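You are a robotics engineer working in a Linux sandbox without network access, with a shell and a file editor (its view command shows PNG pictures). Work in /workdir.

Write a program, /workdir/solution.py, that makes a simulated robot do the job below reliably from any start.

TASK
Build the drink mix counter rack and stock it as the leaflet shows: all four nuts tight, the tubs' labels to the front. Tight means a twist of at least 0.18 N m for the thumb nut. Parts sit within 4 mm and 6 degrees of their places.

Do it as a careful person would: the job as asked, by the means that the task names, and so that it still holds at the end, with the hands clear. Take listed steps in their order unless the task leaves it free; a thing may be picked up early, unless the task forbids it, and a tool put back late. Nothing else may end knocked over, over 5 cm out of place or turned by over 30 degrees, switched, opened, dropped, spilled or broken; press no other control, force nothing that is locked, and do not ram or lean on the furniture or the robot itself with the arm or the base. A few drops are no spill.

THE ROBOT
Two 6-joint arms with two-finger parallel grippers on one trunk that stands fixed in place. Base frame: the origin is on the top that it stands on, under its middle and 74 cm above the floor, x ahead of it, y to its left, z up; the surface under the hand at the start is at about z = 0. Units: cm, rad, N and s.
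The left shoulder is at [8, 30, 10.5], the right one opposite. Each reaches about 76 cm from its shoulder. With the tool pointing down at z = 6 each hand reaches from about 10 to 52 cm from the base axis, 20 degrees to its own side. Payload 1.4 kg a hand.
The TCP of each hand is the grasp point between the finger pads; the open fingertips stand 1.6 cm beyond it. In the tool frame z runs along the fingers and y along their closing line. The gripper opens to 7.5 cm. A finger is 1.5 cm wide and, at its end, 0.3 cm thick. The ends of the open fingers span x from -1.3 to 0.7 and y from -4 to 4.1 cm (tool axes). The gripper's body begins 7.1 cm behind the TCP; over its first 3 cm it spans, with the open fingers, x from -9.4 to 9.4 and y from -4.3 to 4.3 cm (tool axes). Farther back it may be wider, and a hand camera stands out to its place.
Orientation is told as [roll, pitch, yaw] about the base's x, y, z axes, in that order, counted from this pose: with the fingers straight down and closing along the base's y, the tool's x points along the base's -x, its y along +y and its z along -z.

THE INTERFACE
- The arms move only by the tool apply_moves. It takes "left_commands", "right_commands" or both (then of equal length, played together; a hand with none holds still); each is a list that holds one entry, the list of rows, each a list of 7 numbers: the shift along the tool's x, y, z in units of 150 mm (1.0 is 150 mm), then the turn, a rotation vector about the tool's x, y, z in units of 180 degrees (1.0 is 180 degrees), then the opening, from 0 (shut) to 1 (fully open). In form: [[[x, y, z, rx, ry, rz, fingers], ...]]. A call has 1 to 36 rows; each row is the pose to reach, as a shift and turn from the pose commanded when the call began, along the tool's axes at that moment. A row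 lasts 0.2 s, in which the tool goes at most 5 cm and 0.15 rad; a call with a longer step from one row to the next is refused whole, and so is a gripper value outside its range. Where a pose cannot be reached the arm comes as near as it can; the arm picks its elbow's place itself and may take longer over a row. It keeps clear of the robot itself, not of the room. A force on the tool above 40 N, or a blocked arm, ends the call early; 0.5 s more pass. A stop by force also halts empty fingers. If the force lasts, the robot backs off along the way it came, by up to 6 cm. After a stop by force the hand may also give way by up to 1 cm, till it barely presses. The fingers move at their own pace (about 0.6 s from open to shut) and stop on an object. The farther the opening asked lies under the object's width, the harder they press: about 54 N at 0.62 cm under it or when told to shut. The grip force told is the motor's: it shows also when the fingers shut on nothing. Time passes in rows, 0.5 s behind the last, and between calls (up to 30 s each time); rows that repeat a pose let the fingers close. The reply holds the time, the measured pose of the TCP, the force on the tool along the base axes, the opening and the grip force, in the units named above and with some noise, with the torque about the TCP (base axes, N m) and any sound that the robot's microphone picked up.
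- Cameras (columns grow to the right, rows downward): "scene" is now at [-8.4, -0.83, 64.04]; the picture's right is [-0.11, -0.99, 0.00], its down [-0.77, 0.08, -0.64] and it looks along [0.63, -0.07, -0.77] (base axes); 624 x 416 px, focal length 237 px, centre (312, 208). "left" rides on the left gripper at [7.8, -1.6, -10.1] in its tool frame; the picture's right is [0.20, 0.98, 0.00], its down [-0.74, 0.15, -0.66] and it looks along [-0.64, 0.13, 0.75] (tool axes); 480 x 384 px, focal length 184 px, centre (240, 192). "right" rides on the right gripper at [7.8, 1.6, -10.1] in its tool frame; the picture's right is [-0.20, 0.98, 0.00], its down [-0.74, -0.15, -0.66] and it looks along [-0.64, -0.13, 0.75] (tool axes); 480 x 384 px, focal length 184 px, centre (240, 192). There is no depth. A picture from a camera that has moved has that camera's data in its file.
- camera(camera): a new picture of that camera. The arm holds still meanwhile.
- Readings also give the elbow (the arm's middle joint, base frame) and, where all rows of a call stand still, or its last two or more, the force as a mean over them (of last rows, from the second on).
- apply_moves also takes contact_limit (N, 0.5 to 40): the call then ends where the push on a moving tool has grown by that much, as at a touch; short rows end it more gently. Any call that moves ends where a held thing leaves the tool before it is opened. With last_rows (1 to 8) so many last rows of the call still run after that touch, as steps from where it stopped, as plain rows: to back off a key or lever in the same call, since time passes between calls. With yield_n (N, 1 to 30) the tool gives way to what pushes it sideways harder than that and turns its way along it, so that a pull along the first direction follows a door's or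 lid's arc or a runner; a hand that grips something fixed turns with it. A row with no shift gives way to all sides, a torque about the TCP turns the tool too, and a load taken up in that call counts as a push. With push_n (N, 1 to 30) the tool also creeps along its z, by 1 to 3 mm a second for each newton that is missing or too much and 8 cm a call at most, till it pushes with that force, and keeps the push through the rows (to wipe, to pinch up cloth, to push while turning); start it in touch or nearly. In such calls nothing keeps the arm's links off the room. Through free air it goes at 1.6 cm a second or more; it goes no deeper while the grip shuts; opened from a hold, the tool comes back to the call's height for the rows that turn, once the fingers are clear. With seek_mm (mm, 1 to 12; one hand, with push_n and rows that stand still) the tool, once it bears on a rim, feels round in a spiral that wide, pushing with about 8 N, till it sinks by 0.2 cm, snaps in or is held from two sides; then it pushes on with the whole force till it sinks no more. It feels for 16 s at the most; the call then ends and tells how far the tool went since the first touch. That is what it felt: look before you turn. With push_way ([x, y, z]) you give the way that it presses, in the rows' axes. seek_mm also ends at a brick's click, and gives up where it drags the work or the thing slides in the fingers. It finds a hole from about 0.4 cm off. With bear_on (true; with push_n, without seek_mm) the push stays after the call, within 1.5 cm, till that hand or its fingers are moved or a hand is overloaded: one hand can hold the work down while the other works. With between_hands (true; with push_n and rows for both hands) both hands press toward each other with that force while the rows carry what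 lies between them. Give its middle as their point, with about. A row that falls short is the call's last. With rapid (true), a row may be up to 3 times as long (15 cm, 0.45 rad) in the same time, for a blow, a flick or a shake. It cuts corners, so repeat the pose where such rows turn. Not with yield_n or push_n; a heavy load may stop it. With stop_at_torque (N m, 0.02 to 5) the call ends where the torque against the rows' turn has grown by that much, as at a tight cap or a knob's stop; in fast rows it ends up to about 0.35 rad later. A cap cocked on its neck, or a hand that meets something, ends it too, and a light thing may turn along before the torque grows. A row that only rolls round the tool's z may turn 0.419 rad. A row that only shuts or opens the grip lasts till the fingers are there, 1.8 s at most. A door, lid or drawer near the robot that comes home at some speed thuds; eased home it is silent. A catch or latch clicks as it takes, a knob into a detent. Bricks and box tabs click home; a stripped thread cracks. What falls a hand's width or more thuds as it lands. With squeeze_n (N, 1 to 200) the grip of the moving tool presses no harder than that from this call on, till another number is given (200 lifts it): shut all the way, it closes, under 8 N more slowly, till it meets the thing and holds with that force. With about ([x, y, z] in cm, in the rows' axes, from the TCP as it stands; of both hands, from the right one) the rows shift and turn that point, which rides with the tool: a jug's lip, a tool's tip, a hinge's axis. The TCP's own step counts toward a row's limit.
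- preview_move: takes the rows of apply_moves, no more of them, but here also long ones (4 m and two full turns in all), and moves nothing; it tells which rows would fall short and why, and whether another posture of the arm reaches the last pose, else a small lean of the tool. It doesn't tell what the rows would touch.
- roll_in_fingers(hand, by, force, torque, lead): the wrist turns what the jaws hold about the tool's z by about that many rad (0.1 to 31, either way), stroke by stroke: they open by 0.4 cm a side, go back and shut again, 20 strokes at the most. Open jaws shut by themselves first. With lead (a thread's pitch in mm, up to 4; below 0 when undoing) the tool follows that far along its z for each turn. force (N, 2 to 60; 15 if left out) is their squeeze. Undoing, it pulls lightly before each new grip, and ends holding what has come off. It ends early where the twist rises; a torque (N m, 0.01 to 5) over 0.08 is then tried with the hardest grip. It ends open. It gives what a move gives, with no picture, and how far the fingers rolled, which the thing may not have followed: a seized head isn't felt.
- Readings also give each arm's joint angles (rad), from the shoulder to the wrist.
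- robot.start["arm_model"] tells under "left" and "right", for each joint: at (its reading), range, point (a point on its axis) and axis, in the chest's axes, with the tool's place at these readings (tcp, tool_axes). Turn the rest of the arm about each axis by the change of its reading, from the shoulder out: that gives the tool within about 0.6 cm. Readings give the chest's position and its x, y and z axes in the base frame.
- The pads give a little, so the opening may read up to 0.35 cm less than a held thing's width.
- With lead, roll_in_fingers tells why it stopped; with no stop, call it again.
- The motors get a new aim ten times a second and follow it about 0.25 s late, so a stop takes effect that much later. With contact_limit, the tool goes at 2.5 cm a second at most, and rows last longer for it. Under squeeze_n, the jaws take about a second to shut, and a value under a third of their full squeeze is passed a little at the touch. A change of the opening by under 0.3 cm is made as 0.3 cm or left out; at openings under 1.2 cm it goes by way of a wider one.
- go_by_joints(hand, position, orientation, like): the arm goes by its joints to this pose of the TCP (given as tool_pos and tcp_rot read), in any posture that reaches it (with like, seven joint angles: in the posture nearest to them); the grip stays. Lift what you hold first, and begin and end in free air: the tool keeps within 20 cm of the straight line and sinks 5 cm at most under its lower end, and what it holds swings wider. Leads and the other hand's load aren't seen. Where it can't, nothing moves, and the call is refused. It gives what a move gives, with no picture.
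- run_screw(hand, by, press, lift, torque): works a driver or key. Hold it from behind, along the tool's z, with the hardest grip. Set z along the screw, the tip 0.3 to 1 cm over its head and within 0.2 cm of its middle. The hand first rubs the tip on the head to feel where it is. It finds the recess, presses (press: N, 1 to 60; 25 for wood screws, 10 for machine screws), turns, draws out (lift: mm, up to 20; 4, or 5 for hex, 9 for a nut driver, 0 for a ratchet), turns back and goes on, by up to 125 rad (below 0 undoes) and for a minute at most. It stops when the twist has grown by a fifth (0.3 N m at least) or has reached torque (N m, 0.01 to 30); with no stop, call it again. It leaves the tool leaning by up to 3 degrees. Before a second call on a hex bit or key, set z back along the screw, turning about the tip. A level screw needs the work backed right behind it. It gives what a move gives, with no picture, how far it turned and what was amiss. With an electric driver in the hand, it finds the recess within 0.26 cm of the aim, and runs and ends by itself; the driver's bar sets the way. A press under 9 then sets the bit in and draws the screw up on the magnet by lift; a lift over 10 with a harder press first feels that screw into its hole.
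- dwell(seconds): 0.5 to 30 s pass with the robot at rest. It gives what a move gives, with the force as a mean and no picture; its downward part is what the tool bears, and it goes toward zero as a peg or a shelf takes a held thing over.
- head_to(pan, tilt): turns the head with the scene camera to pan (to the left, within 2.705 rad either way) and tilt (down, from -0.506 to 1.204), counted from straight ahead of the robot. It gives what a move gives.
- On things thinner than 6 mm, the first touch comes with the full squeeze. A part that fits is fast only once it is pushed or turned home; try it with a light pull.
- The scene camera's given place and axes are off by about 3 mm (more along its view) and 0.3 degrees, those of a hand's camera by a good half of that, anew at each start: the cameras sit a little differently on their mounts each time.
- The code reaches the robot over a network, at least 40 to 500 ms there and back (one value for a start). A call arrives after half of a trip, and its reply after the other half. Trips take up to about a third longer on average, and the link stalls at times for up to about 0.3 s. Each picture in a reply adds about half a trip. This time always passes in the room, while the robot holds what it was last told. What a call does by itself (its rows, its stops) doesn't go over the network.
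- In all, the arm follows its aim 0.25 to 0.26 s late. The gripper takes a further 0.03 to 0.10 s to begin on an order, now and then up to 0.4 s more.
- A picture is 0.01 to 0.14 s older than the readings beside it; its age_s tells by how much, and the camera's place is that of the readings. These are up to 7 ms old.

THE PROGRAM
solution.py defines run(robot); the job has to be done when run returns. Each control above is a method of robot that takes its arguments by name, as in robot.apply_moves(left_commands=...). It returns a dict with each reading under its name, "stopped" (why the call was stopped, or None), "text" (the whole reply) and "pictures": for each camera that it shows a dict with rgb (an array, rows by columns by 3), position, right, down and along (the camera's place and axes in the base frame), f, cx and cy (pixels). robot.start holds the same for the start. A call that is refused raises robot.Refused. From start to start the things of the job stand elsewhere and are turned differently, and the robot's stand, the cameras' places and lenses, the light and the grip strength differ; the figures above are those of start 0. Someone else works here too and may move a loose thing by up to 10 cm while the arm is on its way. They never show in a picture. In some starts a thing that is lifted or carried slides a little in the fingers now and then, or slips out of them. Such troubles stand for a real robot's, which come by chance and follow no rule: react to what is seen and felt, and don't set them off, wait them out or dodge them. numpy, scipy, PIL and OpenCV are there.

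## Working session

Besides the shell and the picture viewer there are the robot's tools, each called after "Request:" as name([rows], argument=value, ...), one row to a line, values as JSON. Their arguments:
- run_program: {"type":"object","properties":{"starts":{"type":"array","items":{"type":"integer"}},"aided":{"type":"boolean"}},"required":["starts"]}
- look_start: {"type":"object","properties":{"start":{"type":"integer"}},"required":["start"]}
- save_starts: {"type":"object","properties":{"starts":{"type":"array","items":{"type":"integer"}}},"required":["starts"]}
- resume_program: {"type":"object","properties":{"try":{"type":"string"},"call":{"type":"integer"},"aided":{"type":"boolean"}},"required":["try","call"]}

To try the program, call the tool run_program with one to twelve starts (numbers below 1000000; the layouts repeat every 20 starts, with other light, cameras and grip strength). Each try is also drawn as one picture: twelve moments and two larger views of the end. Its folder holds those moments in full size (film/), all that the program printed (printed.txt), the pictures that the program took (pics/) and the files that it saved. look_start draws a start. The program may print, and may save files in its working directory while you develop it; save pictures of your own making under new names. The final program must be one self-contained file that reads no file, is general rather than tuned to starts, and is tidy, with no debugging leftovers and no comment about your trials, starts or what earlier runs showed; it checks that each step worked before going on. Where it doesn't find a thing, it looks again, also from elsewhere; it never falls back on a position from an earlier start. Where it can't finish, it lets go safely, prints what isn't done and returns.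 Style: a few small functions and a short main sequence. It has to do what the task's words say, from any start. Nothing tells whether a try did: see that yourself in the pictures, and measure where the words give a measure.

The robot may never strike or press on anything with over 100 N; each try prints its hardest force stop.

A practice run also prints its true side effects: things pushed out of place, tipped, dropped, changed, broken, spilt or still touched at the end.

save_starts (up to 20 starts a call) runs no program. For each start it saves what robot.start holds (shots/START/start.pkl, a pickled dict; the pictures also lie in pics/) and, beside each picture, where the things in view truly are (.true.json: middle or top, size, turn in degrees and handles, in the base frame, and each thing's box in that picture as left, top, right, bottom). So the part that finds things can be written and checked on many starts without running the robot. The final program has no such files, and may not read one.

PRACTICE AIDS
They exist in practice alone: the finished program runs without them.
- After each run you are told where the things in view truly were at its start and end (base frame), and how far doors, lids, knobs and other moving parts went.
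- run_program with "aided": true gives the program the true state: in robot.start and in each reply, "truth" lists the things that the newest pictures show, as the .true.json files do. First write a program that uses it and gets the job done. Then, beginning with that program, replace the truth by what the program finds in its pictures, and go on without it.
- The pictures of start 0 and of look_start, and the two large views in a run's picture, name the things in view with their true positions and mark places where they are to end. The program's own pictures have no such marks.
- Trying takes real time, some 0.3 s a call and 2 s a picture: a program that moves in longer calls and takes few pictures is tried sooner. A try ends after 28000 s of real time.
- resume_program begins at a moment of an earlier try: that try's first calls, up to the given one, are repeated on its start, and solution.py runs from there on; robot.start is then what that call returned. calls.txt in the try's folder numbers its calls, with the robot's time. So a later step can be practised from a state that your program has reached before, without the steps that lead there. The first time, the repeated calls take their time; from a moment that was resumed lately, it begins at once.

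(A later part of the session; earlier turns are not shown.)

View /workdir/view/a.jpg

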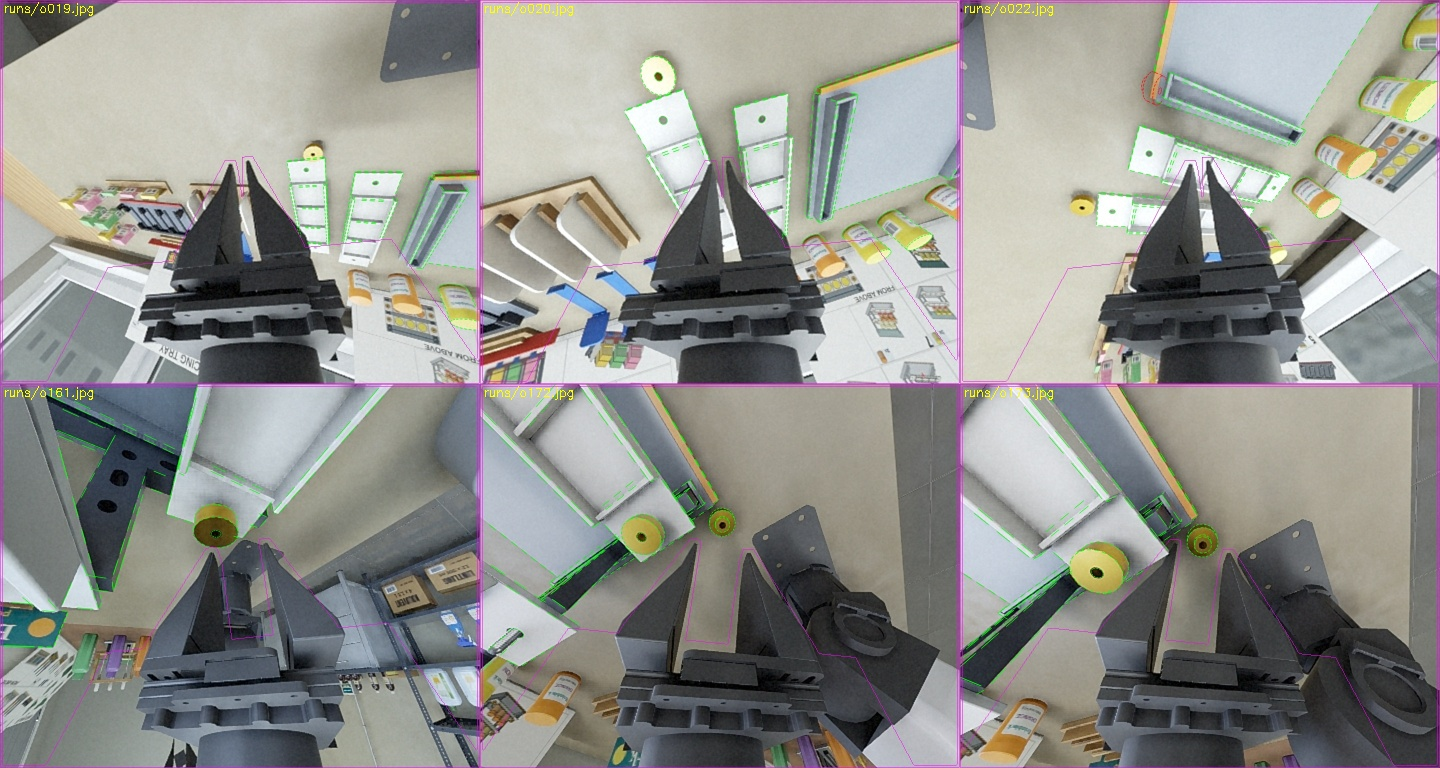

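```bash
cd /workdir; wc -l src/*; ls runs | tail -30; cat src/f_handle.py
```

```text
   264 src/a_shapes.py
   381 src/b_belief.py
   371 src/c_arm.py
   275 src/d_world.py
   255 src/e_find.py
   473 src/f_handle.py
   238 src/g_steps.py
   186 src/h_build.py
   114 src/i_nuts.py
    60 src/j_tubs.py
   128 src/k_main.py
  2745 total
048_start202
048_start203
048_start205
048_start208
048_start210
048_start211
048_start212
048_start213
048_start215
048_start216
049_start301
049_start304
049_start306
049_start307
049_start309
049_start312
049_start313
049_start314
049_start316
049_start317
049_start318
049_start319
050_start2100
050_start2102
050_start2103
050_start2105
050_start2108
050_start2110
050_start2113
050_start2118


# ---------------------------------------------------------------- looking

def viewpoints(world, arm, point, distance, margin, count):
    """Free motor angles from which the hand's camera has that point in the open half of its picture, and its places."""
    T = np.array([pointing((0, 0, 0), arm.bearing(point) + yaw, pitch, roll) for yaw, pitch, roll
                  in RANDOM.uniform((-80, -5, -20), (80, 85, 20), (count, 3)) * DEG])
    rays = arm.lens.rays(RANDOM.uniform((170, 70), (310, 140), (count, 2)))
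    rays *= distance * RANDOM.uniform(0.85, 1.2, (count, 1)) / norm(rays, axis=1, keepdims=True)
    T[:, :3, 3] = point - (T[:, :3, :3] @ carry(arm.true_mount(), rays)[..., None])[..., 0]
    Q, room = arm.solve(T)
    good = room > 0.08
    if good.any():
        good[good] = world.clearance(arm, Q[good], cap=margin) >= margin
    return Q[good], (T[good] @ arm.true_mount())[:, :3, 3]


def go_and_see(world, arm, points, distance=20, margin=2.5, facing=(0, 0, 0)):
    """Takes the hand's camera, if it can, to where these points show, best from the side that `facing` points to."""
    middle, other = points.mean(0), world.other(arm)
    for farther, share, count, laziness in ((1, 1, 500, 0.04), (1.4, 1, 800, 0.2), (1.2, 0.6, 2000, 0.04),
                                            (1.9, 0.6, 2000, 0.5)):
        Q, eyes = (part[:60] for part in viewpoints(world, arm, middle, distance * farther, margin * share, count))
        if len(Q):
            balls = other.balls(other.q, other.gap)[0]
            merit = np.array([1 - hidden(eye, points, world.solids(), balls).mean() for eye in eyes])
            merit += np.minimum(arm.room(Q), 0.3) / 2 - laziness * norm(Q - arm.q, axis=1)
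            merit += 0.5 * (eyes - middle) @ facing / norm(eyes - middle, axis=1)
            if world.go(arm, Q[np.argsort(-merit)[:3]], min(margin, 4)):
                return
    log("TROUBLE no viewpoint")


def top_of(thing):
    return carry(thing.pose(), thing.shape.points[:: 1 + len(thing.shape.points) // 40] + [0, 0, 0.1])


def shows(world, arm, wanted):
    """Takes a picture; true if the part is in it. Loose parts that fit it badly are sought near their places."""
    view = world.view(arm)
    seen = world.study(view, [wanted])
    for thing in [t for t in world.things if t.parent is None and not t.lost]:
        sighting = seen.get(thing)
        quality, plain = (sighting.quality, sighting.plain() and sighting.count > 35) if sighting else (0, False)
        absent = wanted.rides_on(thing) and not any(t in seen and seen[t].fits for t in (thing, wanted))
        if absent or plain and quality < (0.75 if thing.kind == "shelf" else 0.4):
            anyhow = not upright(thing.pose()) or thing.place()[2] > 0.3
            if search(world, view, thing, 13, max(FITS, quality + 0.12), anyhow) and wanted.rides_on(thing):
                seen = world.study(view, [wanted])
    return wanted in seen and seen[wanted].fits


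def nearer_arm(world, place):
    return min(world.arms, key=lambda arm: norm(arm.pivots[0, :2] - place[:2]))


def search_near(world, place, things, within=np.inf, anyhow=False, distance=30, facing=(0, 0, 1.5)):
    """Searches for these parts with a hand's camera near that place. Returns those not found."""
    arm = world.work_with(nearer_arm(world, place))
    go_and_see(world, arm, place + ring(distance / 5, 1.5), distance, facing=facing)
    view = world.view(arm)
    world.study(view)
    return [thing for thing in things if not search(world, view, thing, within, anyhow=anyhow)]


def stations(world):
    """Places over which the hands' cameras see the whole table between them."""
    places = grid((16, 42), (20, 38, 0, -20, -40), [0])
    return [place for place in places if world.right_end < place[1] < world.left_end]


def sweep(world, things):
    """Searches the whole table for these parts with the hands' cameras. Returns those not found."""
    for place in stations(world):
        things = things and search_near(world, place, things)
    return things


def vacant_slots(world, thing):
    """Where a frame or the sign can stand, as (parent, pose in it): in the holder, then in the rack."""
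    in_rack = {"frame": [channel(1), channel(-1)], "sign": [shift(0, CHANNEL_Y + SLOT_Y, PLATE + SLOT_BOTTOM - NOTCH)]}
    slots = [(world.the("holder"), local) for kind, local in IN_HOLDER if kind == thing.kind]
    slots += [(world.the("base"), local) for local in in_rack.get(thing.kind, [])]
    return [(parent, local) for parent, local in slots if not world.at(thing.kind, parent.pose() @ local)]


def stands_in_slot(world, thing):
    """Looks whether a lost frame or sign stands in a slot near its last place, even askew."""
    last = thing.pose()
    for parent, local in vacant_slots(world, thing):
        if norm(carry(parent.pose(), local[:3, 3]) - last[:3, 3]) < 8:
            thing.put(parent, local, ASKEW[thing.kind])
            thing.missing = False
            arm = world.work_with(nearer_arm(world, thing.place()))
            go_and_see(world, arm, top_of(thing), 24, 4, thing.pose()[:3, int(thing.kind == "sign")] * -0.5)
            if shows(world, arm, thing):
                return True
            thing.put(None, last, TUMBLED)
            thing.missing = True
    return False


def lies_there(world, thing):
    """Searches from near by for a part that may have fallen over, close to its place. Which way up a nut lies shows
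    only from low down."""
    found = not search_near(world, thing.place(), [thing], 4.5, True, 15 + thing.shape.radius)
    if found and thing.kind == "nut":
        search_near(world, thing.place(), [thing], 2, True, 15, (0, 0, -0.8))
    return found


def find_again(world, thing):
    """Looks for a part that is not where it was: near by, then from the head, then everywhere."""
    def found_from(place):
        if place is not None:
            return not search_near(world, place, [thing], 20 + norm((place - last[:3, 3])[:2]), anyhow)
        for arm in world.arms:
            world.park(arm)
        return not survey(world, [thing], anyhow)

    thing = thing.parent if thing.parent is world.the("holder") else thing
    thing.attach(None)
    last = thing.pose()
    anyhow = last[2, 3] > 1 or world.troubles > 3 if thing.kind == "shelf" else thing.kind not in ("base", "holder")
    thing.missing, thing.placed, thing.ruled_out = True, False, []
    if stands_in_slot(world, thing):
        return
    for place in (last[:3, 3] * [1, 1, 0], last[:3, 3] * [1, 1, 0.3], None, None, *stations(world)):
        if found_from(place):
            if not anyhow or lies_there(world, thing):
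                thing.ruled_out = []
                return
            thing.ruled_out.append(thing.place())
            thing.mean, thing.missing = last, True
    raise Trouble(f"the {thing} is not to be found")


def look_at(world, thing, facing=(-0.9, 0, 0.5)):
    """Looks at a loose part from near by, and searches for it if it is not there."""
    arm = world.work_with(nearer_arm(world, thing.place()))
    go_and_see(world, arm, top_of(thing), 17 + thing.shape.radius / 2, 3, np.array(facing))
    if not shows(world, arm, thing):
        find_again(world, thing)


def calibrate(world, arm):
    """Looks at the parts from several sides, till the arm's model agrees with the pictures."""
    world.work_with(arm)
    targets = sorted((t for t in world.things if not t.parent and not t.lost),
                     key=lambda t: norm(t.place()[:2] - arm.pivots[0, :2]))
    base, good = world.the("base"), 0
    for k, target in enumerate([base, base, *targets[:8:2], base, *targets[1:8:2], base]):
        distance, margin = (36, 7) if good < 1 else (27, 5) if good < 3 else (20, 3)
        go_and_see(world, arm, top_of(target), distance, margin, np.array([0, arm.sign * (-1) ** k * 0.6, 0]))
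        view = world.view(arm)
        seen = world.study(view)
        good += sum(s.count for s in seen.values() if s.fits) > 150
        if base in seen and seen[base].fits and Colours(world, view).front_shows(base) < -0.15:
            base.put(None, base.pose() @ turn(z=np.pi), ON_TABLE)
            world.study(view)
        if good >= 7:
            return
    if good < 4:
        raise Trouble(f"the {arm.side} hand's camera does not make out the parts")


# ---------------------------------------------------------------- taking and setting down

class Grip(NamedTuple):
    """A part's least and greatest width between the fingers, their opening round it, and their squeeze."""
    least: float
    most: float
    opening: float
    squeeze: float = 200


GRIPS = {"base": Grip(2.14, 2.14, 3.9), "frame": Grip(1.2, 1.8, 2.8), "shelf": Grip(5.6, 5.6, 7.1),
         "sign": Grip(0.4, 0.4, 2.4), "nut": Grip(1.5, 2.54, 3.75), "tub": Grip(4.04, 4.26, 5.45, 25)}
BACK, ABOVE, RELEASE = 6.0, 2.5, 0.7
IN_HAND = spread((0.2, 0.08, 0.2), (1.2, 3, 1.2))
HAND_CORNERS = np.array([(0, 0, TIP, 1), (-10.8, 0, -6, 1), (9, 0, -10, 1), (0, 0, -30, 1)])
ALL_ROUND = np.arange(0, 360, 15)
AWKWARD, REGRASP = 3.2, 1.0


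def touching(point, depth, *degrees):
    """A tool pose with this yaw, pitch and roll, whose fingertips reach that far past the point."""
    return pointing(point, *np.radians(degrees)) @ shift(z=depth - TIP)


def unzip(pairs):
    return tuple(map(np.array, zip(*pairs)))


@functools.cache
def grasps(kind):
    """Tool poses in the part's frame, each with a cost. The steep ones are for parts that have fallen over."""
    pairs = itertools.product
    if kind == "base":
        return [(touching((x, y, 2.05), 0.7, yaw, pitch), pitch / 60)
                for x, y, yaw, pitch in pairs((-SPAN, SPAN), (-6.5, 0, 7), (-90, 90), (0, 15, 30))]
    if kind == "frame":
        return ([(touching((0, 0.2, 8.6), 1.6, 90, pitch), abs(pitch - 30) / 60) for pitch in range(10, 55, 5)]
                + [(touching((0, 0.22, 5.6), 0.1, yaw, pitch), 2)
                   for yaw, pitch in pairs((0, 180), (-90, -70, -55, -50, 62, 68, 75, 90))])
    if kind == "shelf":
        return [(touching((side * x, 0, 1.1), 0.8, 90 + side * 90, pitch), pitch / 60 + (x < 3) * (2 - x / 4))
                for side, x, pitch in pairs((-1, 1), (3, 0, -4), range(0, 40, 5)) if x > 0 or pitch < 20]
    if kind == "sign":
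        return [(touching((side * x, 0, 6.2), 1.2, 90 + side * 90, pitch), abs(x - 2) / 15 + pitch / 100)
                for side, x, pitch in pairs((-1, 1), range(-4, 9, 2), range(20, 55, 5)) if x > 0 or pitch < 40]
    if kind == "nut":
        return ([(touching((0, 0, 1.1 if abs(pitch) < 125 else 0.5), 0.75, yaw, pitch), min(1.5, abs(pitch) / 40))
                 for yaw, pitch in pairs(ALL_ROUND, range(-170, 181, 10))]
                + [(touching((0, 0, 1.1), 0.55, *angles), 1.8) for angles in pairs(ALL_ROUND, (-30, -20), (-10, 10))])
    return [(touching((0, 0, 5.4), 1.2, yaw, pitch), abs(pitch) / 100 + (not 0 <= pitch <= 50))
            for yaw, pitch in pairs(ALL_ROUND, range(-150, 151, 10))]


def tool_efforts(world, arm, thing, tools, opening):
    """The arm's cost of going to these tool poses and of lifting or drawing back. After troubles it dares more."""
    costs, chosen = np.full(len(tools), np.inf), np.flatnonzero(arm.solve(tools)[1] > 0.01)
    if len(chosen):
        tools = tools[chosen]
        Q, room = arm.solve(np.stack([tools, shift(z=ABOVE) @ tools, tools @ shift(z=-ABOVE)], 1))
        clear = world.clearance(arm, Q, opening, [thing], bare=True, cap=1.0)
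        room, clear = room.reshape(-1, 3).min(1), clear.reshape(-1, 3).min(1)
        good = (room > 0.01) & (clear > -0.07 * world.troubles)
        costs[chosen] = np.where(good, 2 - np.minimum(room / 0.25, 1) - clear - 5 * np.minimum(clear, 0), np.inf)
    return costs


def efforts(world, arm, thing, poses, holds, taking=True, slope=0.25):
    """For each pose of the part and each hold, the arm's cost of taking or leaving it there. The fingers' closing
    line may have that slope."""
    poses, holds, grip = np.array(poses), np.array(holds), GRIPS[thing.kind]
    heights = np.einsum("ni,mij->nmj", poses[:, 2], holds)
    n, m = np.nonzero((abs(heights[..., 1]) < slope) & ((heights @ HAND_CORNERS.T).min(2) > 0))
    tools, costs = poses[n] @ holds[m], np.full(heights.shape[:2], np.inf)
    if len(tools):
        keys = np.round(tools.reshape(-1, 16) @ np.sqrt(np.arange(16) + np.pi), 7)
        _, distinct, which = np.unique(keys, return_index=True, return_inverse=True)
        opening = grip.opening if taking else grip.most + RELEASE
        costs[n, m] = np.concatenate([tool_efforts(world, arm, thing, tools[some], opening)
                                      for some in np.array_split(distinct, len(distinct) // 500 + 1)])[which]
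    return costs + 2 * heights[..., 1] ** 2


def taking_costs(world, thing, poses):
    """For each pose of the part, the least cost of taking it."""
    holds, costs = unzip(grasps(thing.kind))
    return np.min([costs + efforts(world, arm, thing, poses, holds) for arm in world.arms], axis=(0, 2))


class Plan(NamedTuple):
    cost: float
    thing: Thing
    arm: Arm = None
    grasp: np.ndarray = None
    goal: np.ndarray = None


def cheapest(plans):
    return min(plans, key=lambda plan: plan.cost)


def best_plan(world, thing, goals, options=None):
    """The cheapest plan for moving the part to one of the goals, which are (pose, cost). After troubles it varies."""
    plans, held = [Plan(np.inf, thing)], isinstance(thing.parent, Arm)
    holds, costs = unzip([(inv(thing.mean), 0)] if held else options or grasps(thing.kind))
    effort = functools.partial(efforts, world, slope=0.65 if thing.kind == "tub" else 0.25)
    costs = costs + RANDOM.exponential(0.3 * world.troubles, len(costs))
    for arm in [] if not goals else [thing.parent] if held else world.arms:
        taking = costs if held else costs + effort(arm, thing, [thing.pose()], holds)[0]
        usable, (poses, goal_costs) = np.isfinite(taking), unzip(goals)
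        if usable.any():
            totals = taking[usable] + effort(arm, thing, poses, holds[usable], False) + goal_costs[:, None]
            for k in np.argsort(totals.min(0))[:15]:
                grasp, goal = holds[usable][k], totals[:, k].argmin()
                if held or totals[goal, k] == np.inf or arm.is_let(thing.pose() @ grasp, GRIPS[thing.kind].opening):
                    plans.append(Plan(totals[goal, k], thing, arm, grasp, poses[goal]))
                    break
    return cheapest(plans)


def lying_poses(thing):
    """The ways in which the part may be laid down at the origin: as usual, or if it has fallen over, anyhow."""
    T = thing.pose()
    spin = np.arctan2(-T[2, 0], -T[2, 1]) if thing.shape.round and abs(T[2, 2]) < 0.95 else 0
    return [turn(z=yaw * DEG) @ resting(thing.shape, rest) @ turn(z=spin) for yaw in ALL_ROUND
            for rest in RESTS[thing.kind] if upright(rest) or not upright(T)]


def free_spots(world, thing, users, avoid=()):
    """Poses on the table, with costs, at a few places within easy reach of each of these arms."""
    def costs_at(places, lyings):
        poses = np.array([shift(*place) for place in places])[:, None] @ lyings
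        points = carry_each(poses.reshape(-1, 4, 4), thing.shape.points[::3])
        room = world.gaps(np.pad(points, ((0, 0), (0, 0), (0, 1))), [thing], 6.0)
        if len(avoid):
            room = np.minimum(room, KDTree(avoid[:, :2]).query(points[..., :2])[0].min(1) - 1)
        crowding = np.where(room > 0.9, (6 - room) * 0.4 + 2 * (room < 1.5), np.inf).reshape(len(places), -1)
        return poses, crowding + norm(places - thing.place(), axis=1)[:, None] / 60

    lyings, spots = np.array(lying_poses(thing)), []
    table = grid(np.arange(8, 44, 2.0), np.arange(world.right_end + 4, world.left_end - 4, 2.0), [0])
    for user in users if len(lyings) else ():
        places = table[abs(norm(table[:, :2] - user.pivots[0, :2], axis=1) - 30) < 10]
        costs = costs_at(places, lyings[:1] if thing.shape.round else lyings[:12])[1].min(1)
        for _ in range(6):
            best = places[[costs.argmin()]]
            spots += [spot for spot in zip(*(part[0] for part in costs_at(best, lyings))) if spot[1] < np.inf]
            costs[norm(places - best, axis=1) < 7] += 10
    return spots


def stages(world, thing, goals):
    """Poses on the table, each with the cost of getting the part on from there to a goal, by further regrasps too."""
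    spots = free_spots(world, thing, world.arms)
    if not spots:
        return []
    (poses, costs), (ends, end_costs), (holds, hold_costs) = map(unzip, (spots, goals, grasps(thing.kind)))
    there = np.array([efforts(world, arm, thing, poses, holds) for arm in world.arms])
    leaving = np.array([efforts(world, arm, thing, ends, holds, False) for arm in world.arms])
    onward = (leaving + end_costs[:, None]).min(1)
    for _ in range(4):
        values = costs + REGRASP + (there + (onward + hold_costs)[:, None]).min((0, 2))
        onward = np.minimum(onward, (there + values[:, None]).min(1))
    return [stage for stage in zip(poses, values) if stage[1] < np.inf]


def reach(world, arm, *tools):
    """Goes to the first of these tool poses that is free and within reach."""
    Q, room = arm.solve(np.array(tools))
    if room.max() < 0:
        raise Trouble(f"the {arm.side} hand cannot reach there")
    merit = np.minimum(room, 0.02) * 200 + world.clearance(arm, Q, cap=0.5)
    if not world.go(arm, [Q[k] for k in np.argsort(-merit, kind="stable") if room[k] >= 0]):
        raise Trouble(f"the {arm.side} arm finds no free way")


def holds_it(arm, thing):
    return GRIPS[thing.kind].least - 0.45 < arm.gap < GRIPS[thing.kind].most + 0.3


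def close_in(world, arm, thing, grasp):
    """Grips the part, after looking whether it is still there."""
    arm.grip(GRIPS[thing.kind].opening)
    planned = thing.pose() @ grasp
    reach(world, arm, *[planned @ shift(z=-back) for back in (BACK, 4, ABOVE)])
    if not shows(world, arm, thing):
        find_again(world, thing)
        raise Trouble(f"the {thing} was not at its place")
    if norm((thing.pose() @ grasp - planned)[:3] * [10, 10, 10, 1]) > 2.5:
        raise Trouble(f"the {thing} has been moved")
    arm.slide(thing.pose() @ grasp @ shift(z=-ABOVE))
    if not shows(world, arm, thing) or arm.miss(thing.pose() @ grasp @ shift(z=-ABOVE)) > 1.2:
        raise Trouble(f"the {thing} has been moved")
    arm.settle(thing.pose() @ grasp @ shift(z=-ABOVE), 0.3)
    arm.advance(thing.pose() @ grasp)
    if arm.miss(thing.pose() @ grasp) < 1.2:
        arm.settle(thing.pose() @ grasp, 0.2)
    if arm.miss(thing.pose() @ grasp) > 0.6:
        raise Trouble(f"the fingers do not get round the {thing}")
    arm.grip(0, GRIPS[thing.kind].squeeze)
    if not holds_it(arm, thing):
        raise Trouble(f"the fingers missed the {thing}")


def take(world, plan):
    cost, thing, arm, grasp, _ = plan
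    if cost == np.inf:
        raise Trouble(f"neither hand can take the {thing} to its place")
    if thing.parent is not world.work_with(arm):
        close_in(world, arm, thing, grasp)
        thing.clasp(arm, grasp, IN_HAND)
        thing.placed, thing.clues = False, thing.clues * 0.5
        arm.slide(shift(z=ABOVE) @ arm.pose(), 0.7)
    check_load(world, arm, thing)


def let_go(world, arm, thing, parent, play):
    """Leaves the part with its new parent, and draws the hand back."""
    arm.grip(min(GRIPS[thing.kind].most, arm.gap + 0.35) + RELEASE)
    thing.attach(parent)
    thing.play = play
    back_off(world, arm)


def back_off(world, arm):
    """Draws the empty hand back by the freest of a few straight ways."""
    here = arm.pose()
    ends = [end for way in (4.5, 3, 1.5) for end in (here @ shift(z=-way), shift(z=way) @ here,
                                                     arm.lifted(here @ shift(z=-way / 2), way / 2, 0.035 * way))]
    Q, room = arm.solve([between(here, end, part) for end in ends for part in (0.3, 0.6, 1)], arm.q)
    merits = np.minimum(world.clearance(arm, Q), [0.2, 0.5, 1] * len(ends)) + 100 * np.minimum(room, 0)
    arm.slide(ends[np.argmax(merits.reshape(-1, 3).sum(1) - 0.02 * np.arange(len(ends)))], 0.8)


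def check_load(world, arm, thing):
    """Feels whether the part is still in the fingers and looks how it lies there. Tells if it showed."""
    if not holds_it(arm, thing):
        raise Trouble(f"the {thing} slipped out of the fingers")
    other = world.other(arm)
    thing.loosen(thing.play * 0.3)
    return any([shows(world, eye, thing) for eye in ([arm] if other.is_parked() else [other, arm])])


def carry_over(world, arm, thing, goal, height):
    """Carries the held part to a little over that height above the goal, which is a function giving its pose."""
    reach(world, arm, *[shift(z=height + more) @ goal() @ inv(thing.mean) for more in (2.5, 1.2, 0.3)])
    check_load(world, arm, thing)


def move_on_table(world, plan):
    _, thing, arm, _, goal = plan
    take(world, plan)
    carry_over(world, arm, thing, lambda: goal, 0.5)
    arm.slide(shift(z=0.8) @ goal @ inv(thing.mean))
    arm.advance(shift(z=-0.1) @ goal @ inv(thing.mean))
    let_go(world, arm, thing, None, ON_TABLE)
    if upright(goal):
        thing.loosen(spread(0.1, 1))
        thing.pin(planar(*thing.place()[:2], yaw_of(thing.pose())), spread((99, 99, 0.03), (0.1, 0.1, 999)))
    steady = upright(goal) and not (thing.kind == "nut" and world.troubles)
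    if not (shows(world, arm, thing) if steady else lies_there(world, thing)):
        find_again(world, thing)


def pinches(thing):
    """Tool poses in the part's frame from all sides, however it lies, each with a cost."""
    middle = carry(thing.pose(), thing.shape.centre)
    return [(inv(thing.pose()) @ touching(middle, 0.3, yaw, pitch, roll), pitch / 100)
            for yaw, pitch, roll in itertools.product(ALL_ROUND, range(-15, 61, 15), (-12, 0, 12))]


def make_room(world, thing):
    """For a part that no hand can get at: looks at it anew, and dares to go nearer to the neighbours' things. After
    that, sets aside the loose part next to it, or pulls a nut out by any grip."""
    look_at(world, thing)
    y, points = thing.place()[1], carry(thing.pose(), thing.shape.points)
    world.fence(min(world.right_end, y - 8), max(world.left_end, y + 6))
    others = [t for t in world.things if t is not thing and not t.parent and t.kind in ("nut", "tub", "shelf")]
    for other in sorted(others, key=lambda t: cdist([t.place()], points).min())[:3 * (world.troubles > 0)]:
        around = np.concatenate([points + offset for offset in ring(7, 0)])
        plan = best_plan(world, other, free_spots(world, other, world.arms, around))
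        if plan.cost < np.inf and cdist([other.place()], points).min() < 14:
            return move_on_table(world, plan)
    if thing.kind == "nut":
        move_on_table(world, best_plan(world, thing, free_spots(world, thing, world.arms), pinches(thing)))


def pick(world, things, goals):
    """Takes one of these parts so that it can be set at one of the goals. If need be it is first laid down
    elsewhere or otherwise turned."""
    things = [t for t in things if isinstance(t.parent, Arm) or norm(t.place() - goals[0][0][:3, 3]) < 3.5] or things
    plan = cheapest(best_plan(world, thing, goals) for thing in things)
    for _ in range(5):
        if plan.cost < AWKWARD:
            break
        staging = cheapest(best_plan(world, thing, stages(world, thing, goals)) for thing in things)
        log("   plan", round(plan.cost, 2), "staging", round(staging.cost, 2), staging.arm and (staging.arm.side, staging.goal[:3, 3], round(lean_of(staging.goal) / DEG)))
        if staging.cost >= plan.cost:
            break
        move_on_table(world, staging)
        things = [staging.thing]
        plan = best_plan(world, staging.thing, goals)
    log("   plan", round(plan.cost, 2), plan.arm and (plan.arm.side, round(lean_of(plan.grasp @ DOWN) / DEG)))
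    if plan.cost == np.inf and not isinstance(plan.thing.parent, Arm):
        make_room(world, plan.thing)
    take(world, plan)
    return plan
```

```bash
cd /workdir; cat src/e_find.py
```

```text
# ---------------------------------------------------------------- finding the parts

def grid(*axes):
    return np.array(list(itertools.product(*axes)), float)


def ring(radius, z, count=8):
    return np.array([(radius * np.cos(a), radius * np.sin(a), z) for a in np.arange(count) * 2 * np.pi / count])


# Ranges of log(red / green), log(blue / green), log(green) and of a hue that tells yellow from orange, each counted
# from the table's.
TINTS = {"grey": ((-0.2, -0.03), (0.07, 0.4), (-0.15, 0.9)), "dark": ((-0.3, 0), (0.05, 0.45), (-3, -0.1)),
         "white": ((-0.12, 0.03), (0.04, 0.3), (0.2, 1.2)), "teal": ((-2, -0.2), (-0.1, 0.4), (-1.5, 0.3)),
         "brass": ((0.02, 0.4), (-3, -0.35), (-1.3, 0.8)),
         "lemon": ((-0.12, 0.3), (-3, -0.3), (-0.6, 1), (-1, 0.01)),
         "orange": ((0.1, 0.9), (-3, -0.3), (-1.2, 0.8), (0.01, 1))}
IN_HOLDER = [("frame", shift(5.2, 0, PLATE)), ("frame", shift(0, 0, PLATE)),
             ("sign", planar(-5.2, 0, np.pi / 2, PLATE))]
PLAY_IN_SLOT = {"frame": spread((0.1, 0.15, 0.03), (0.2, 1.2, 0.5)), "sign": spread((0.4, 0.1, 0.03), (2, 0.2, 0.4))}
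# For each kind: a tint, points that show it, and their weight. Points of negative weight must not show it.
# A round part is taken to have its -y toward the camera.
PATCHES = {
    "base": [("grey", grid((-8, -4, 0, 4, 8), (-8, -4, 0, 4, 8.5), [PLATE]), 0.6),
             ("dark", grid((-SPAN, SPAN), range(-7, 9, 3), [1.8]), 0.4),
             ("grey", grid((-8, -4, 0, 4, 8), (-11.5, 12), [PLATE]), -0.3)],
    "holder": [("teal", grid([-5.2], range(-11, 12, 2), (3.5, 7.5)), 0.5),
               ("dark", np.r_[grid((0, 5.2), [7.6], range(4, 20, 3)), grid((0, 5.2), range(-7, 8, 3), [3])], 0.5)],
    "shelf": [("white", grid(np.linspace(-11.7, 11.7, 9), (-1.7, 0, 1.7), [0.6]), 1),
              ("white", np.r_[grid((-10.5, 0, 10.5), (-4, 4), [0.4]), grid((-14, 14), (-2, 0, 2), [0.4])], -0.7)],
    **{flavour: [(flavour, grid((-1.3, 0, 1.3), [-1.9], (4.8, 5.3, 5.8)), 0.7), (flavour, ring(1.3, TUB_HEIGHT), 0.3),
                 (flavour, grid((-3.2, 3.2), (-1, 1), (4, 6)), -0.5)] for flavour in ("lemon", "orange")},
    "nut": [("brass", ring(0.8, 1.3), 1), ("brass", ring(2.4, 1), -0.8)],
    "frame": [("dark", np.r_[grid([0], range(-7, 9, 3), [0.9]), grid([0], [7.6], range(3, 19, 3)),
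                             grid([0], [0.2], (3, 6, 9)), [(0, -7, 2.7), (0, -3, 2.7), (0, 4, 9.3)]], 1),
              ("dark", np.r_[grid([0], [4], (4, 6, 13, 17)), grid([0], (-4, 10.5), (7, 10))], -0.5)],
}
LOOSE = {"base": [None], "holder": [None], "shelf": [None] * 2, "tub": ["lemon", "orange"] * 3, "nut": [None] * 4}
FARTHEST = {"base": 50, "holder": 56, "shelf": 52, "tub": 66, "nut": 54, "frame": 60, "sign": 60}
CONVINCING = {"base": 1.1, "holder": 1.25, "shelf": 1.05, "tub": 1.25, "nut": 1.6, "frame": 1.25}
TABLE = grid(np.arange(-3, 71, 0.6), np.arange(-60, 58, 0.6), [0])


class Colours:
    """A view's colours, counted from those of the table, and where the arms hide it. Known parts have no tint."""

    def __init__(self, world, view, known=()):
        self.view, self.to_camera = view, inv(view.owner.camera_pose())
        hulls = [carry(self.to_camera @ thing.pose(), thing.shape.middles) for thing in known]
        self.unexplained = view.open_part([hull for hull in hulls if hull[:, 2].min() > 3], 3)
        arms = np.uint8(~view.free)
        for ball in world.balls_in(view):
            centre = carry(self.to_camera, ball[:3])
            if centre[2] > ball[3]:
                cv2.circle(arms, np.int32(view.project(centre)), int(view.focal * ball[3] / centre[2]), 1, -1)
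        self.free = arms == 0
        red, green, blue = np.log(view.smooth + 6).transpose(2, 0, 1)
        self.logs = np.dstack([red - green, blue - green, green, red - green + 0.2 * (blue - green)])
        values, shown = self.at(self.logs, grid(range(0, 52), range(-40, 40), [0]))
        if shown.any():
            self.logs -= np.median(values[shown], axis=0)
        self.logs[..., 2] += 0.2 * (view.smooth.min(2) > 250)

    def at(self, image, points):
        """The image's values at these points of the room, and which of them show."""
        points = carry(self.to_camera, points)
        index = self.view.index(self.view.project(points))
        return image[index], self.free[index] & (points[..., 2] > 3)

    def tint(self, name):
        low, high = np.array(TINTS[name]).T
        logs = self.logs[..., :len(low)]
        return cv2.GaussianBlur(np.float32(((logs > low) & (logs < high)).all(2) & self.unexplained), (0, 0), 0.7)

    def outline_fits(self, shape, poses):
        """From 0 to 1: how well the shape's edges lie on the picture's at each of these poses."""
        poses, fits = self.to_camera @ poses, np.zeros(len(poses))
        eyes = -np.einsum("nij,ni->nj", poses[:, :3, :3], poses[:, :3, 3])
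        sides = np.round(1.5 * eyes / norm(eyes, axis=1, keepdims=True)) @ (1, 5, 25)
        for group in (sides == side for side in np.unique(sides)):
            eye = eyes[group].mean(0)
            middles, halves = shape.edges(eye)
            some = RANDOM.permutation(np.flatnonzero(~shape.hides(eye, middles)))[:80]
            points, ends = (carry_each(poses[group], p[some]) for p in (middles, middles + halves))
            pixels = self.view.project(points)
            cap = self.view.focal * (0.5 if shape.round else 1) / norm(points, axis=2)
            fits[group] = 1 - self.view.mismatch(pixels, self.view.project(ends) - pixels, cap + 1)
        return fits

    def poses_to_try(self, thing, places, rest):
        if thing.shape.round and abs(rest[2, 2]) > 0.99:
            x, y, _ = (self.view.owner.camera_pose()[:3, 3] - places).T
            yaws = np.arctan2(x, -y)
        else:
            if thing.kind != "nut":
                places = places[np.unique(np.round(places / 1.3), axis=0, return_index=True)[1]]
            yaws = np.arange(0, 180 if thing.kind in ("base", "shelf") else 360, 15 if thing.shape.round else 7.5) * DEG
            places, yaws = np.repeat(places, len(yaws), 0), np.tile(yaws, len(places))
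        poses = planar_each(*places.T[:2], yaws) @ resting(thing.shape, rest)
        poses[:, 2, 3] += places[:, 2]
        return poses

    def likely_poses(self, thing, places, rest):
        """The poses at these places that suit the part best by colour and outline, with their colour's score."""
        poses, scores = self.poses_to_try(thing, places, rest), 0
        for name, points, weight in PATCHES[thing.flavour or thing.kind]:
            values, shown = self.at(self.tint(name), carry_each(poses, points))
            scores += weight * np.where(shown, values, 0.3).mean(1)
        best = np.argsort(-scores)[:min(8000, (scores > 0.3).sum())]
        poses, scores = poses[best], scores[best]
        merits, marks = scores + 1.5 * self.outline_fits(thing.shape, poses), carry_each(poses, grid([0], [0], (0, 5)))
        for _ in range(10 if upright(rest) else 5):
            if merits.any():
                best = merits.argmax()
                yield poses[best], scores[best]
                merits[norm(marks - marks[best], axis=2).max(1) < 2.5] = 0

    def front_shows(self, base):
        """Above zero if the orange edge lies where the base's front is taken to be."""
        redness = []
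        for side in (-1, 1):
            points = grid(range(-11, 12), side * np.arange(9.1, 10, 0.2), [0.7]).reshape(23, -1, 3)
            values, shown = self.at(self.logs[..., 0] - 0.3 * self.logs[..., 1], carry(base.pose(), points))
            redness.append(np.median(np.where(shown, values, 0.1).max(1)))
        return redness[0] - redness[1]


def free_places(world, thing, within, anyhow):
    """Where the part may lie: on the table, or if it may have fallen anyhow, on the other parts' floors too."""
    others = [t for t in world.things if not t.lost and not t.rides_on(thing)]
    floors = [carry(t.pose(), grid(*map(np.arange, t.shape.low[0, :2], t.shape.high[0, :2], (0.6, 0.6)),
                                   set(t.shape.high[:2, 2])))
              for t in others if anyhow and t.kind in ("base", "holder", "shelf")]
    places = np.concatenate([TABLE, *floors])
    places = places[norm(places[:, :2] - thing.place()[:2], axis=1) < within]
    places = places[places[:, 0] < FARTHEST[thing.kind] + 12 * anyhow]
    places = places[(world.right_end - 6 < places[:, 1]) & (places[:, 1] < world.left_end + 6)]
    for place in thing.ruled_out:
        places = places[norm(places[:, :2] - place[:2], axis=1) > 2]
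    for other in others:
        places = places[other.shape.distance(carry(inv(other.pose()), places + [0, 0, 1])) > 0.9]
    if "leaflet" in world.fixtures:
        x, y, _ = (places - world.fixtures["leaflet"][1][:3, 3]).T
        places = places[(x < 1.5) | (abs(y) > 21)]
    return places


def is_apart(world, thing):
    """Whether the part lies clear of the others of its kind."""
    core = carry(thing.pose(), (thing.shape.points + thing.shape.centre) / 2)
    others = [t for t in world.all(thing.kind) if t is not thing and not t.lost]
    return all(t.shape.distance(carry(inv(t.pose()), core)).min() > 0.2 for t in others)


def search(world, view, thing, within=np.inf, needed=FITS, anyhow=False):
    """Tells if a loose part is found at most that far from its last place. With anyhow, it may have fallen."""
    places = free_places(world, thing, within, anyhow)
    rests = RESTS[thing.kind] + LEANING.get(thing.kind, []) if anyhow else RESTS[thing.kind][:1]
    alike = ("nut", "tub", "holder") if thing.kind == "nut" else ("nut", "tub")
    known = [t for t in world.things if anyhow and t.kind in alike and t is not thing and not t.lost]
    colours, sight, belief = Colours(world, view, known), world.sight(view), world.belief
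    group, last = [t for t in world.things if t.rides_on(thing)], thing.pose()
    before, results = (belief.means(), belief.cov.copy(), thing.parent, thing.missing), []
    for guess, score in [found for rest in rests if len(places) for found in colours.likely_poses(thing, places, rest)]:
        if results and score < max(results)[0] - 1.1 - 2 * anyhow:
            continue
        if thing.kind == "base" and guess[:2, 0] @ last[:2, 0] < 0:
            guess = guess @ turn(z=np.pi)
        thing.put(None, guess, ON_TABLE * [2, 2, 1, 1, 1, 2.5] if flat(guess) else TUMBLED)
        thing.missing = False
        if not flat(guess):
            thing.rest_on(carry(guess, thing.shape.middles)[:, 2].min())
        seen = fit(belief, sight, group, needed).get(thing)
        merit = score + seen.quality + anyhow * seen.evidence() if seen and seen.fits and seen.count > 25 else 0
        if merit > CONVINCING[thing.kind] + 0.2 * anyhow and is_apart(world, thing):
            merit += 0.05 * (abs(lean_of(guess) - lean_of(last)) < 0.3) if thing.shape.round else 0.25 * upright(guess)
            merit -= 0.01 * anyhow * norm(guess[:2, 3] - last[:2, 3])
            results.append((merit, len(results), belief.means(), belief.cov))
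        belief.set_means(before[0])
        belief.cov, thing.parent, thing.missing = before[1].copy(), *before[2:]
    if results:
        *_, means, belief.cov = max(results)
        belief.set_means(means)
        back = inv(thing.mean) @ last
        if thing.shape.round:
            thing.mean = thing.mean @ turn(z=np.arctan2(back[1, 0] - back[0, 1], back[0, 0] + back[1, 1]))
        thing.parent, thing.missing, thing.placed, thing.confirmed, thing.clues = None, False, False, False, 0.0
        thing.play = ON_TABLE if flat(thing.pose()) else TUMBLED
    return bool(results)


def survey(world, things, anyhow=False):
    """Searches for these parts with the scene camera, also turning the head. Returns those not found."""
    pan, tilt = world.robot.start["head pan, tilt"] + RANDOM.normal(size=2) * 0.1 * (world.troubles > 0)
    for more_pan, more_tilt in ((0, 0), (-0.4, -0.1), (0.4, 0)):
        world.robot.head_to(pan=pan + more_pan, tilt=min(tilt + more_tilt, 1.2))
        view = world.view(world.head)
        world.study(view)
        things = [thing for thing in things if not search(world, view, thing, anyhow=anyhow)]
        if not things:
            break
    return things


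def expect_parts(world):
    """Enters the parts of the job, all still missing."""
    for kind, flavours in LOOSE.items():
        for flavour in flavours:
            world.add(kind, np.eye(4), flavour=flavour)
    for kind, local in IN_HOLDER:
        world.add(kind, local, PLAY_IN_SLOT[kind], world.the("holder")).missing = False


def find_bounds(world, colours):
    """Marks the leaflet that leans behind the tubs, and the neighbours' things on either side, as being in the way."""
    places = np.array([t.place() for t in world.things if not t.lost])
    world.right_end, world.left_end = places[:, 1].min() - 7, max(41, places[:, 1].max() + 7)
    xs, middle = np.arange(44, 62, 0.5), world.the("base").place()[1] + 3
    strip = grid(xs, middle + np.arange(-18, 19), [0]).reshape(len(xs), -1, 3)
    paleness = colours.at(colours.logs[..., 1:3].sum(2), strip)[0]
    foot = xs[np.median(paleness[3:] - paleness[:-3], axis=1).argmax()]
    world.fixtures["leaflet"] = LEAFLET, shift(foot - 1, middle) @ turn(y=22 * DEG)
    world.fence(world.right_end, world.left_end)


# A tub's wall by bearing from the middle of its label and by height, and where that wall is printed white.
BEARING, HEIGHT = np.meshgrid(np.arange(0.5, 360), np.arange(0.9, 4.2, 0.2))
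WALL = np.dstack([2.1 * np.sin(BEARING * DEG), -2.1 * np.cos(BEARING * DEG), HEIGHT])
WHITE = (abs(BEARING - 180) > 129) | (abs(BEARING - 123.5) < 35.5) & (abs(HEIGHT - 2.53) < 1.33)


def read_label(world, view, tub):
    """Adds to the tub's clues how badly each of its turns explains the picture, and turns it to the best."""
    T, camera = tub.pose(), view.owner.camera_pose()
    points, outward = carry(T, WALL), (WALL * [1, 1, 0] / 2.1) @ T[:3, :3].T
    rays = camera[:3, 3] - points
    distance, pixels = norm(rays, axis=2), view.project(carry(inv(camera), points))
    facing = (rays * outward).sum(2) / distance
    shown = (facing > 0.2) & view.free[view.index(pixels)]
    if shown.sum() < 200 or distance.mean() > 40:
        return
    shown[shown] = ~hidden(camera[:3, 3], (points + 0.15 * outward)[shown], world.solids(), world.balls_in(view))
    rgb = cv2.remap(np.float32(view.rgb), np.float32(pixels), None, cv2.INTER_LINEAR) + 5
    white = np.clip((rgb[..., 2] / rgb[..., :2].max(2) - 0.35) / 0.5, 0, 1)
    against = shown * facing * np.minimum(1, 22 / distance) ** 3 * (1 - 2 * white)
    tub.clues = tub.clues + np.fft.irfft(np.fft.rfft(against) * np.fft.rfft(WHITE).conj()).mean(0)
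    best = int(gaussian_filter1d(tub.clues, 2, mode="wrap").argmin())
    tub.mean, tub.clues = tub.mean @ turn(z=best * DEG), np.roll(tub.clues - tub.clues[best], -best)


def label_doubt(tub):
    """By how many degrees the tub's turn may be off."""
    return abs(np.arange(-180, 180))[np.roll(tub.clues * np.ones(360), 180) < 0.6].max()
```

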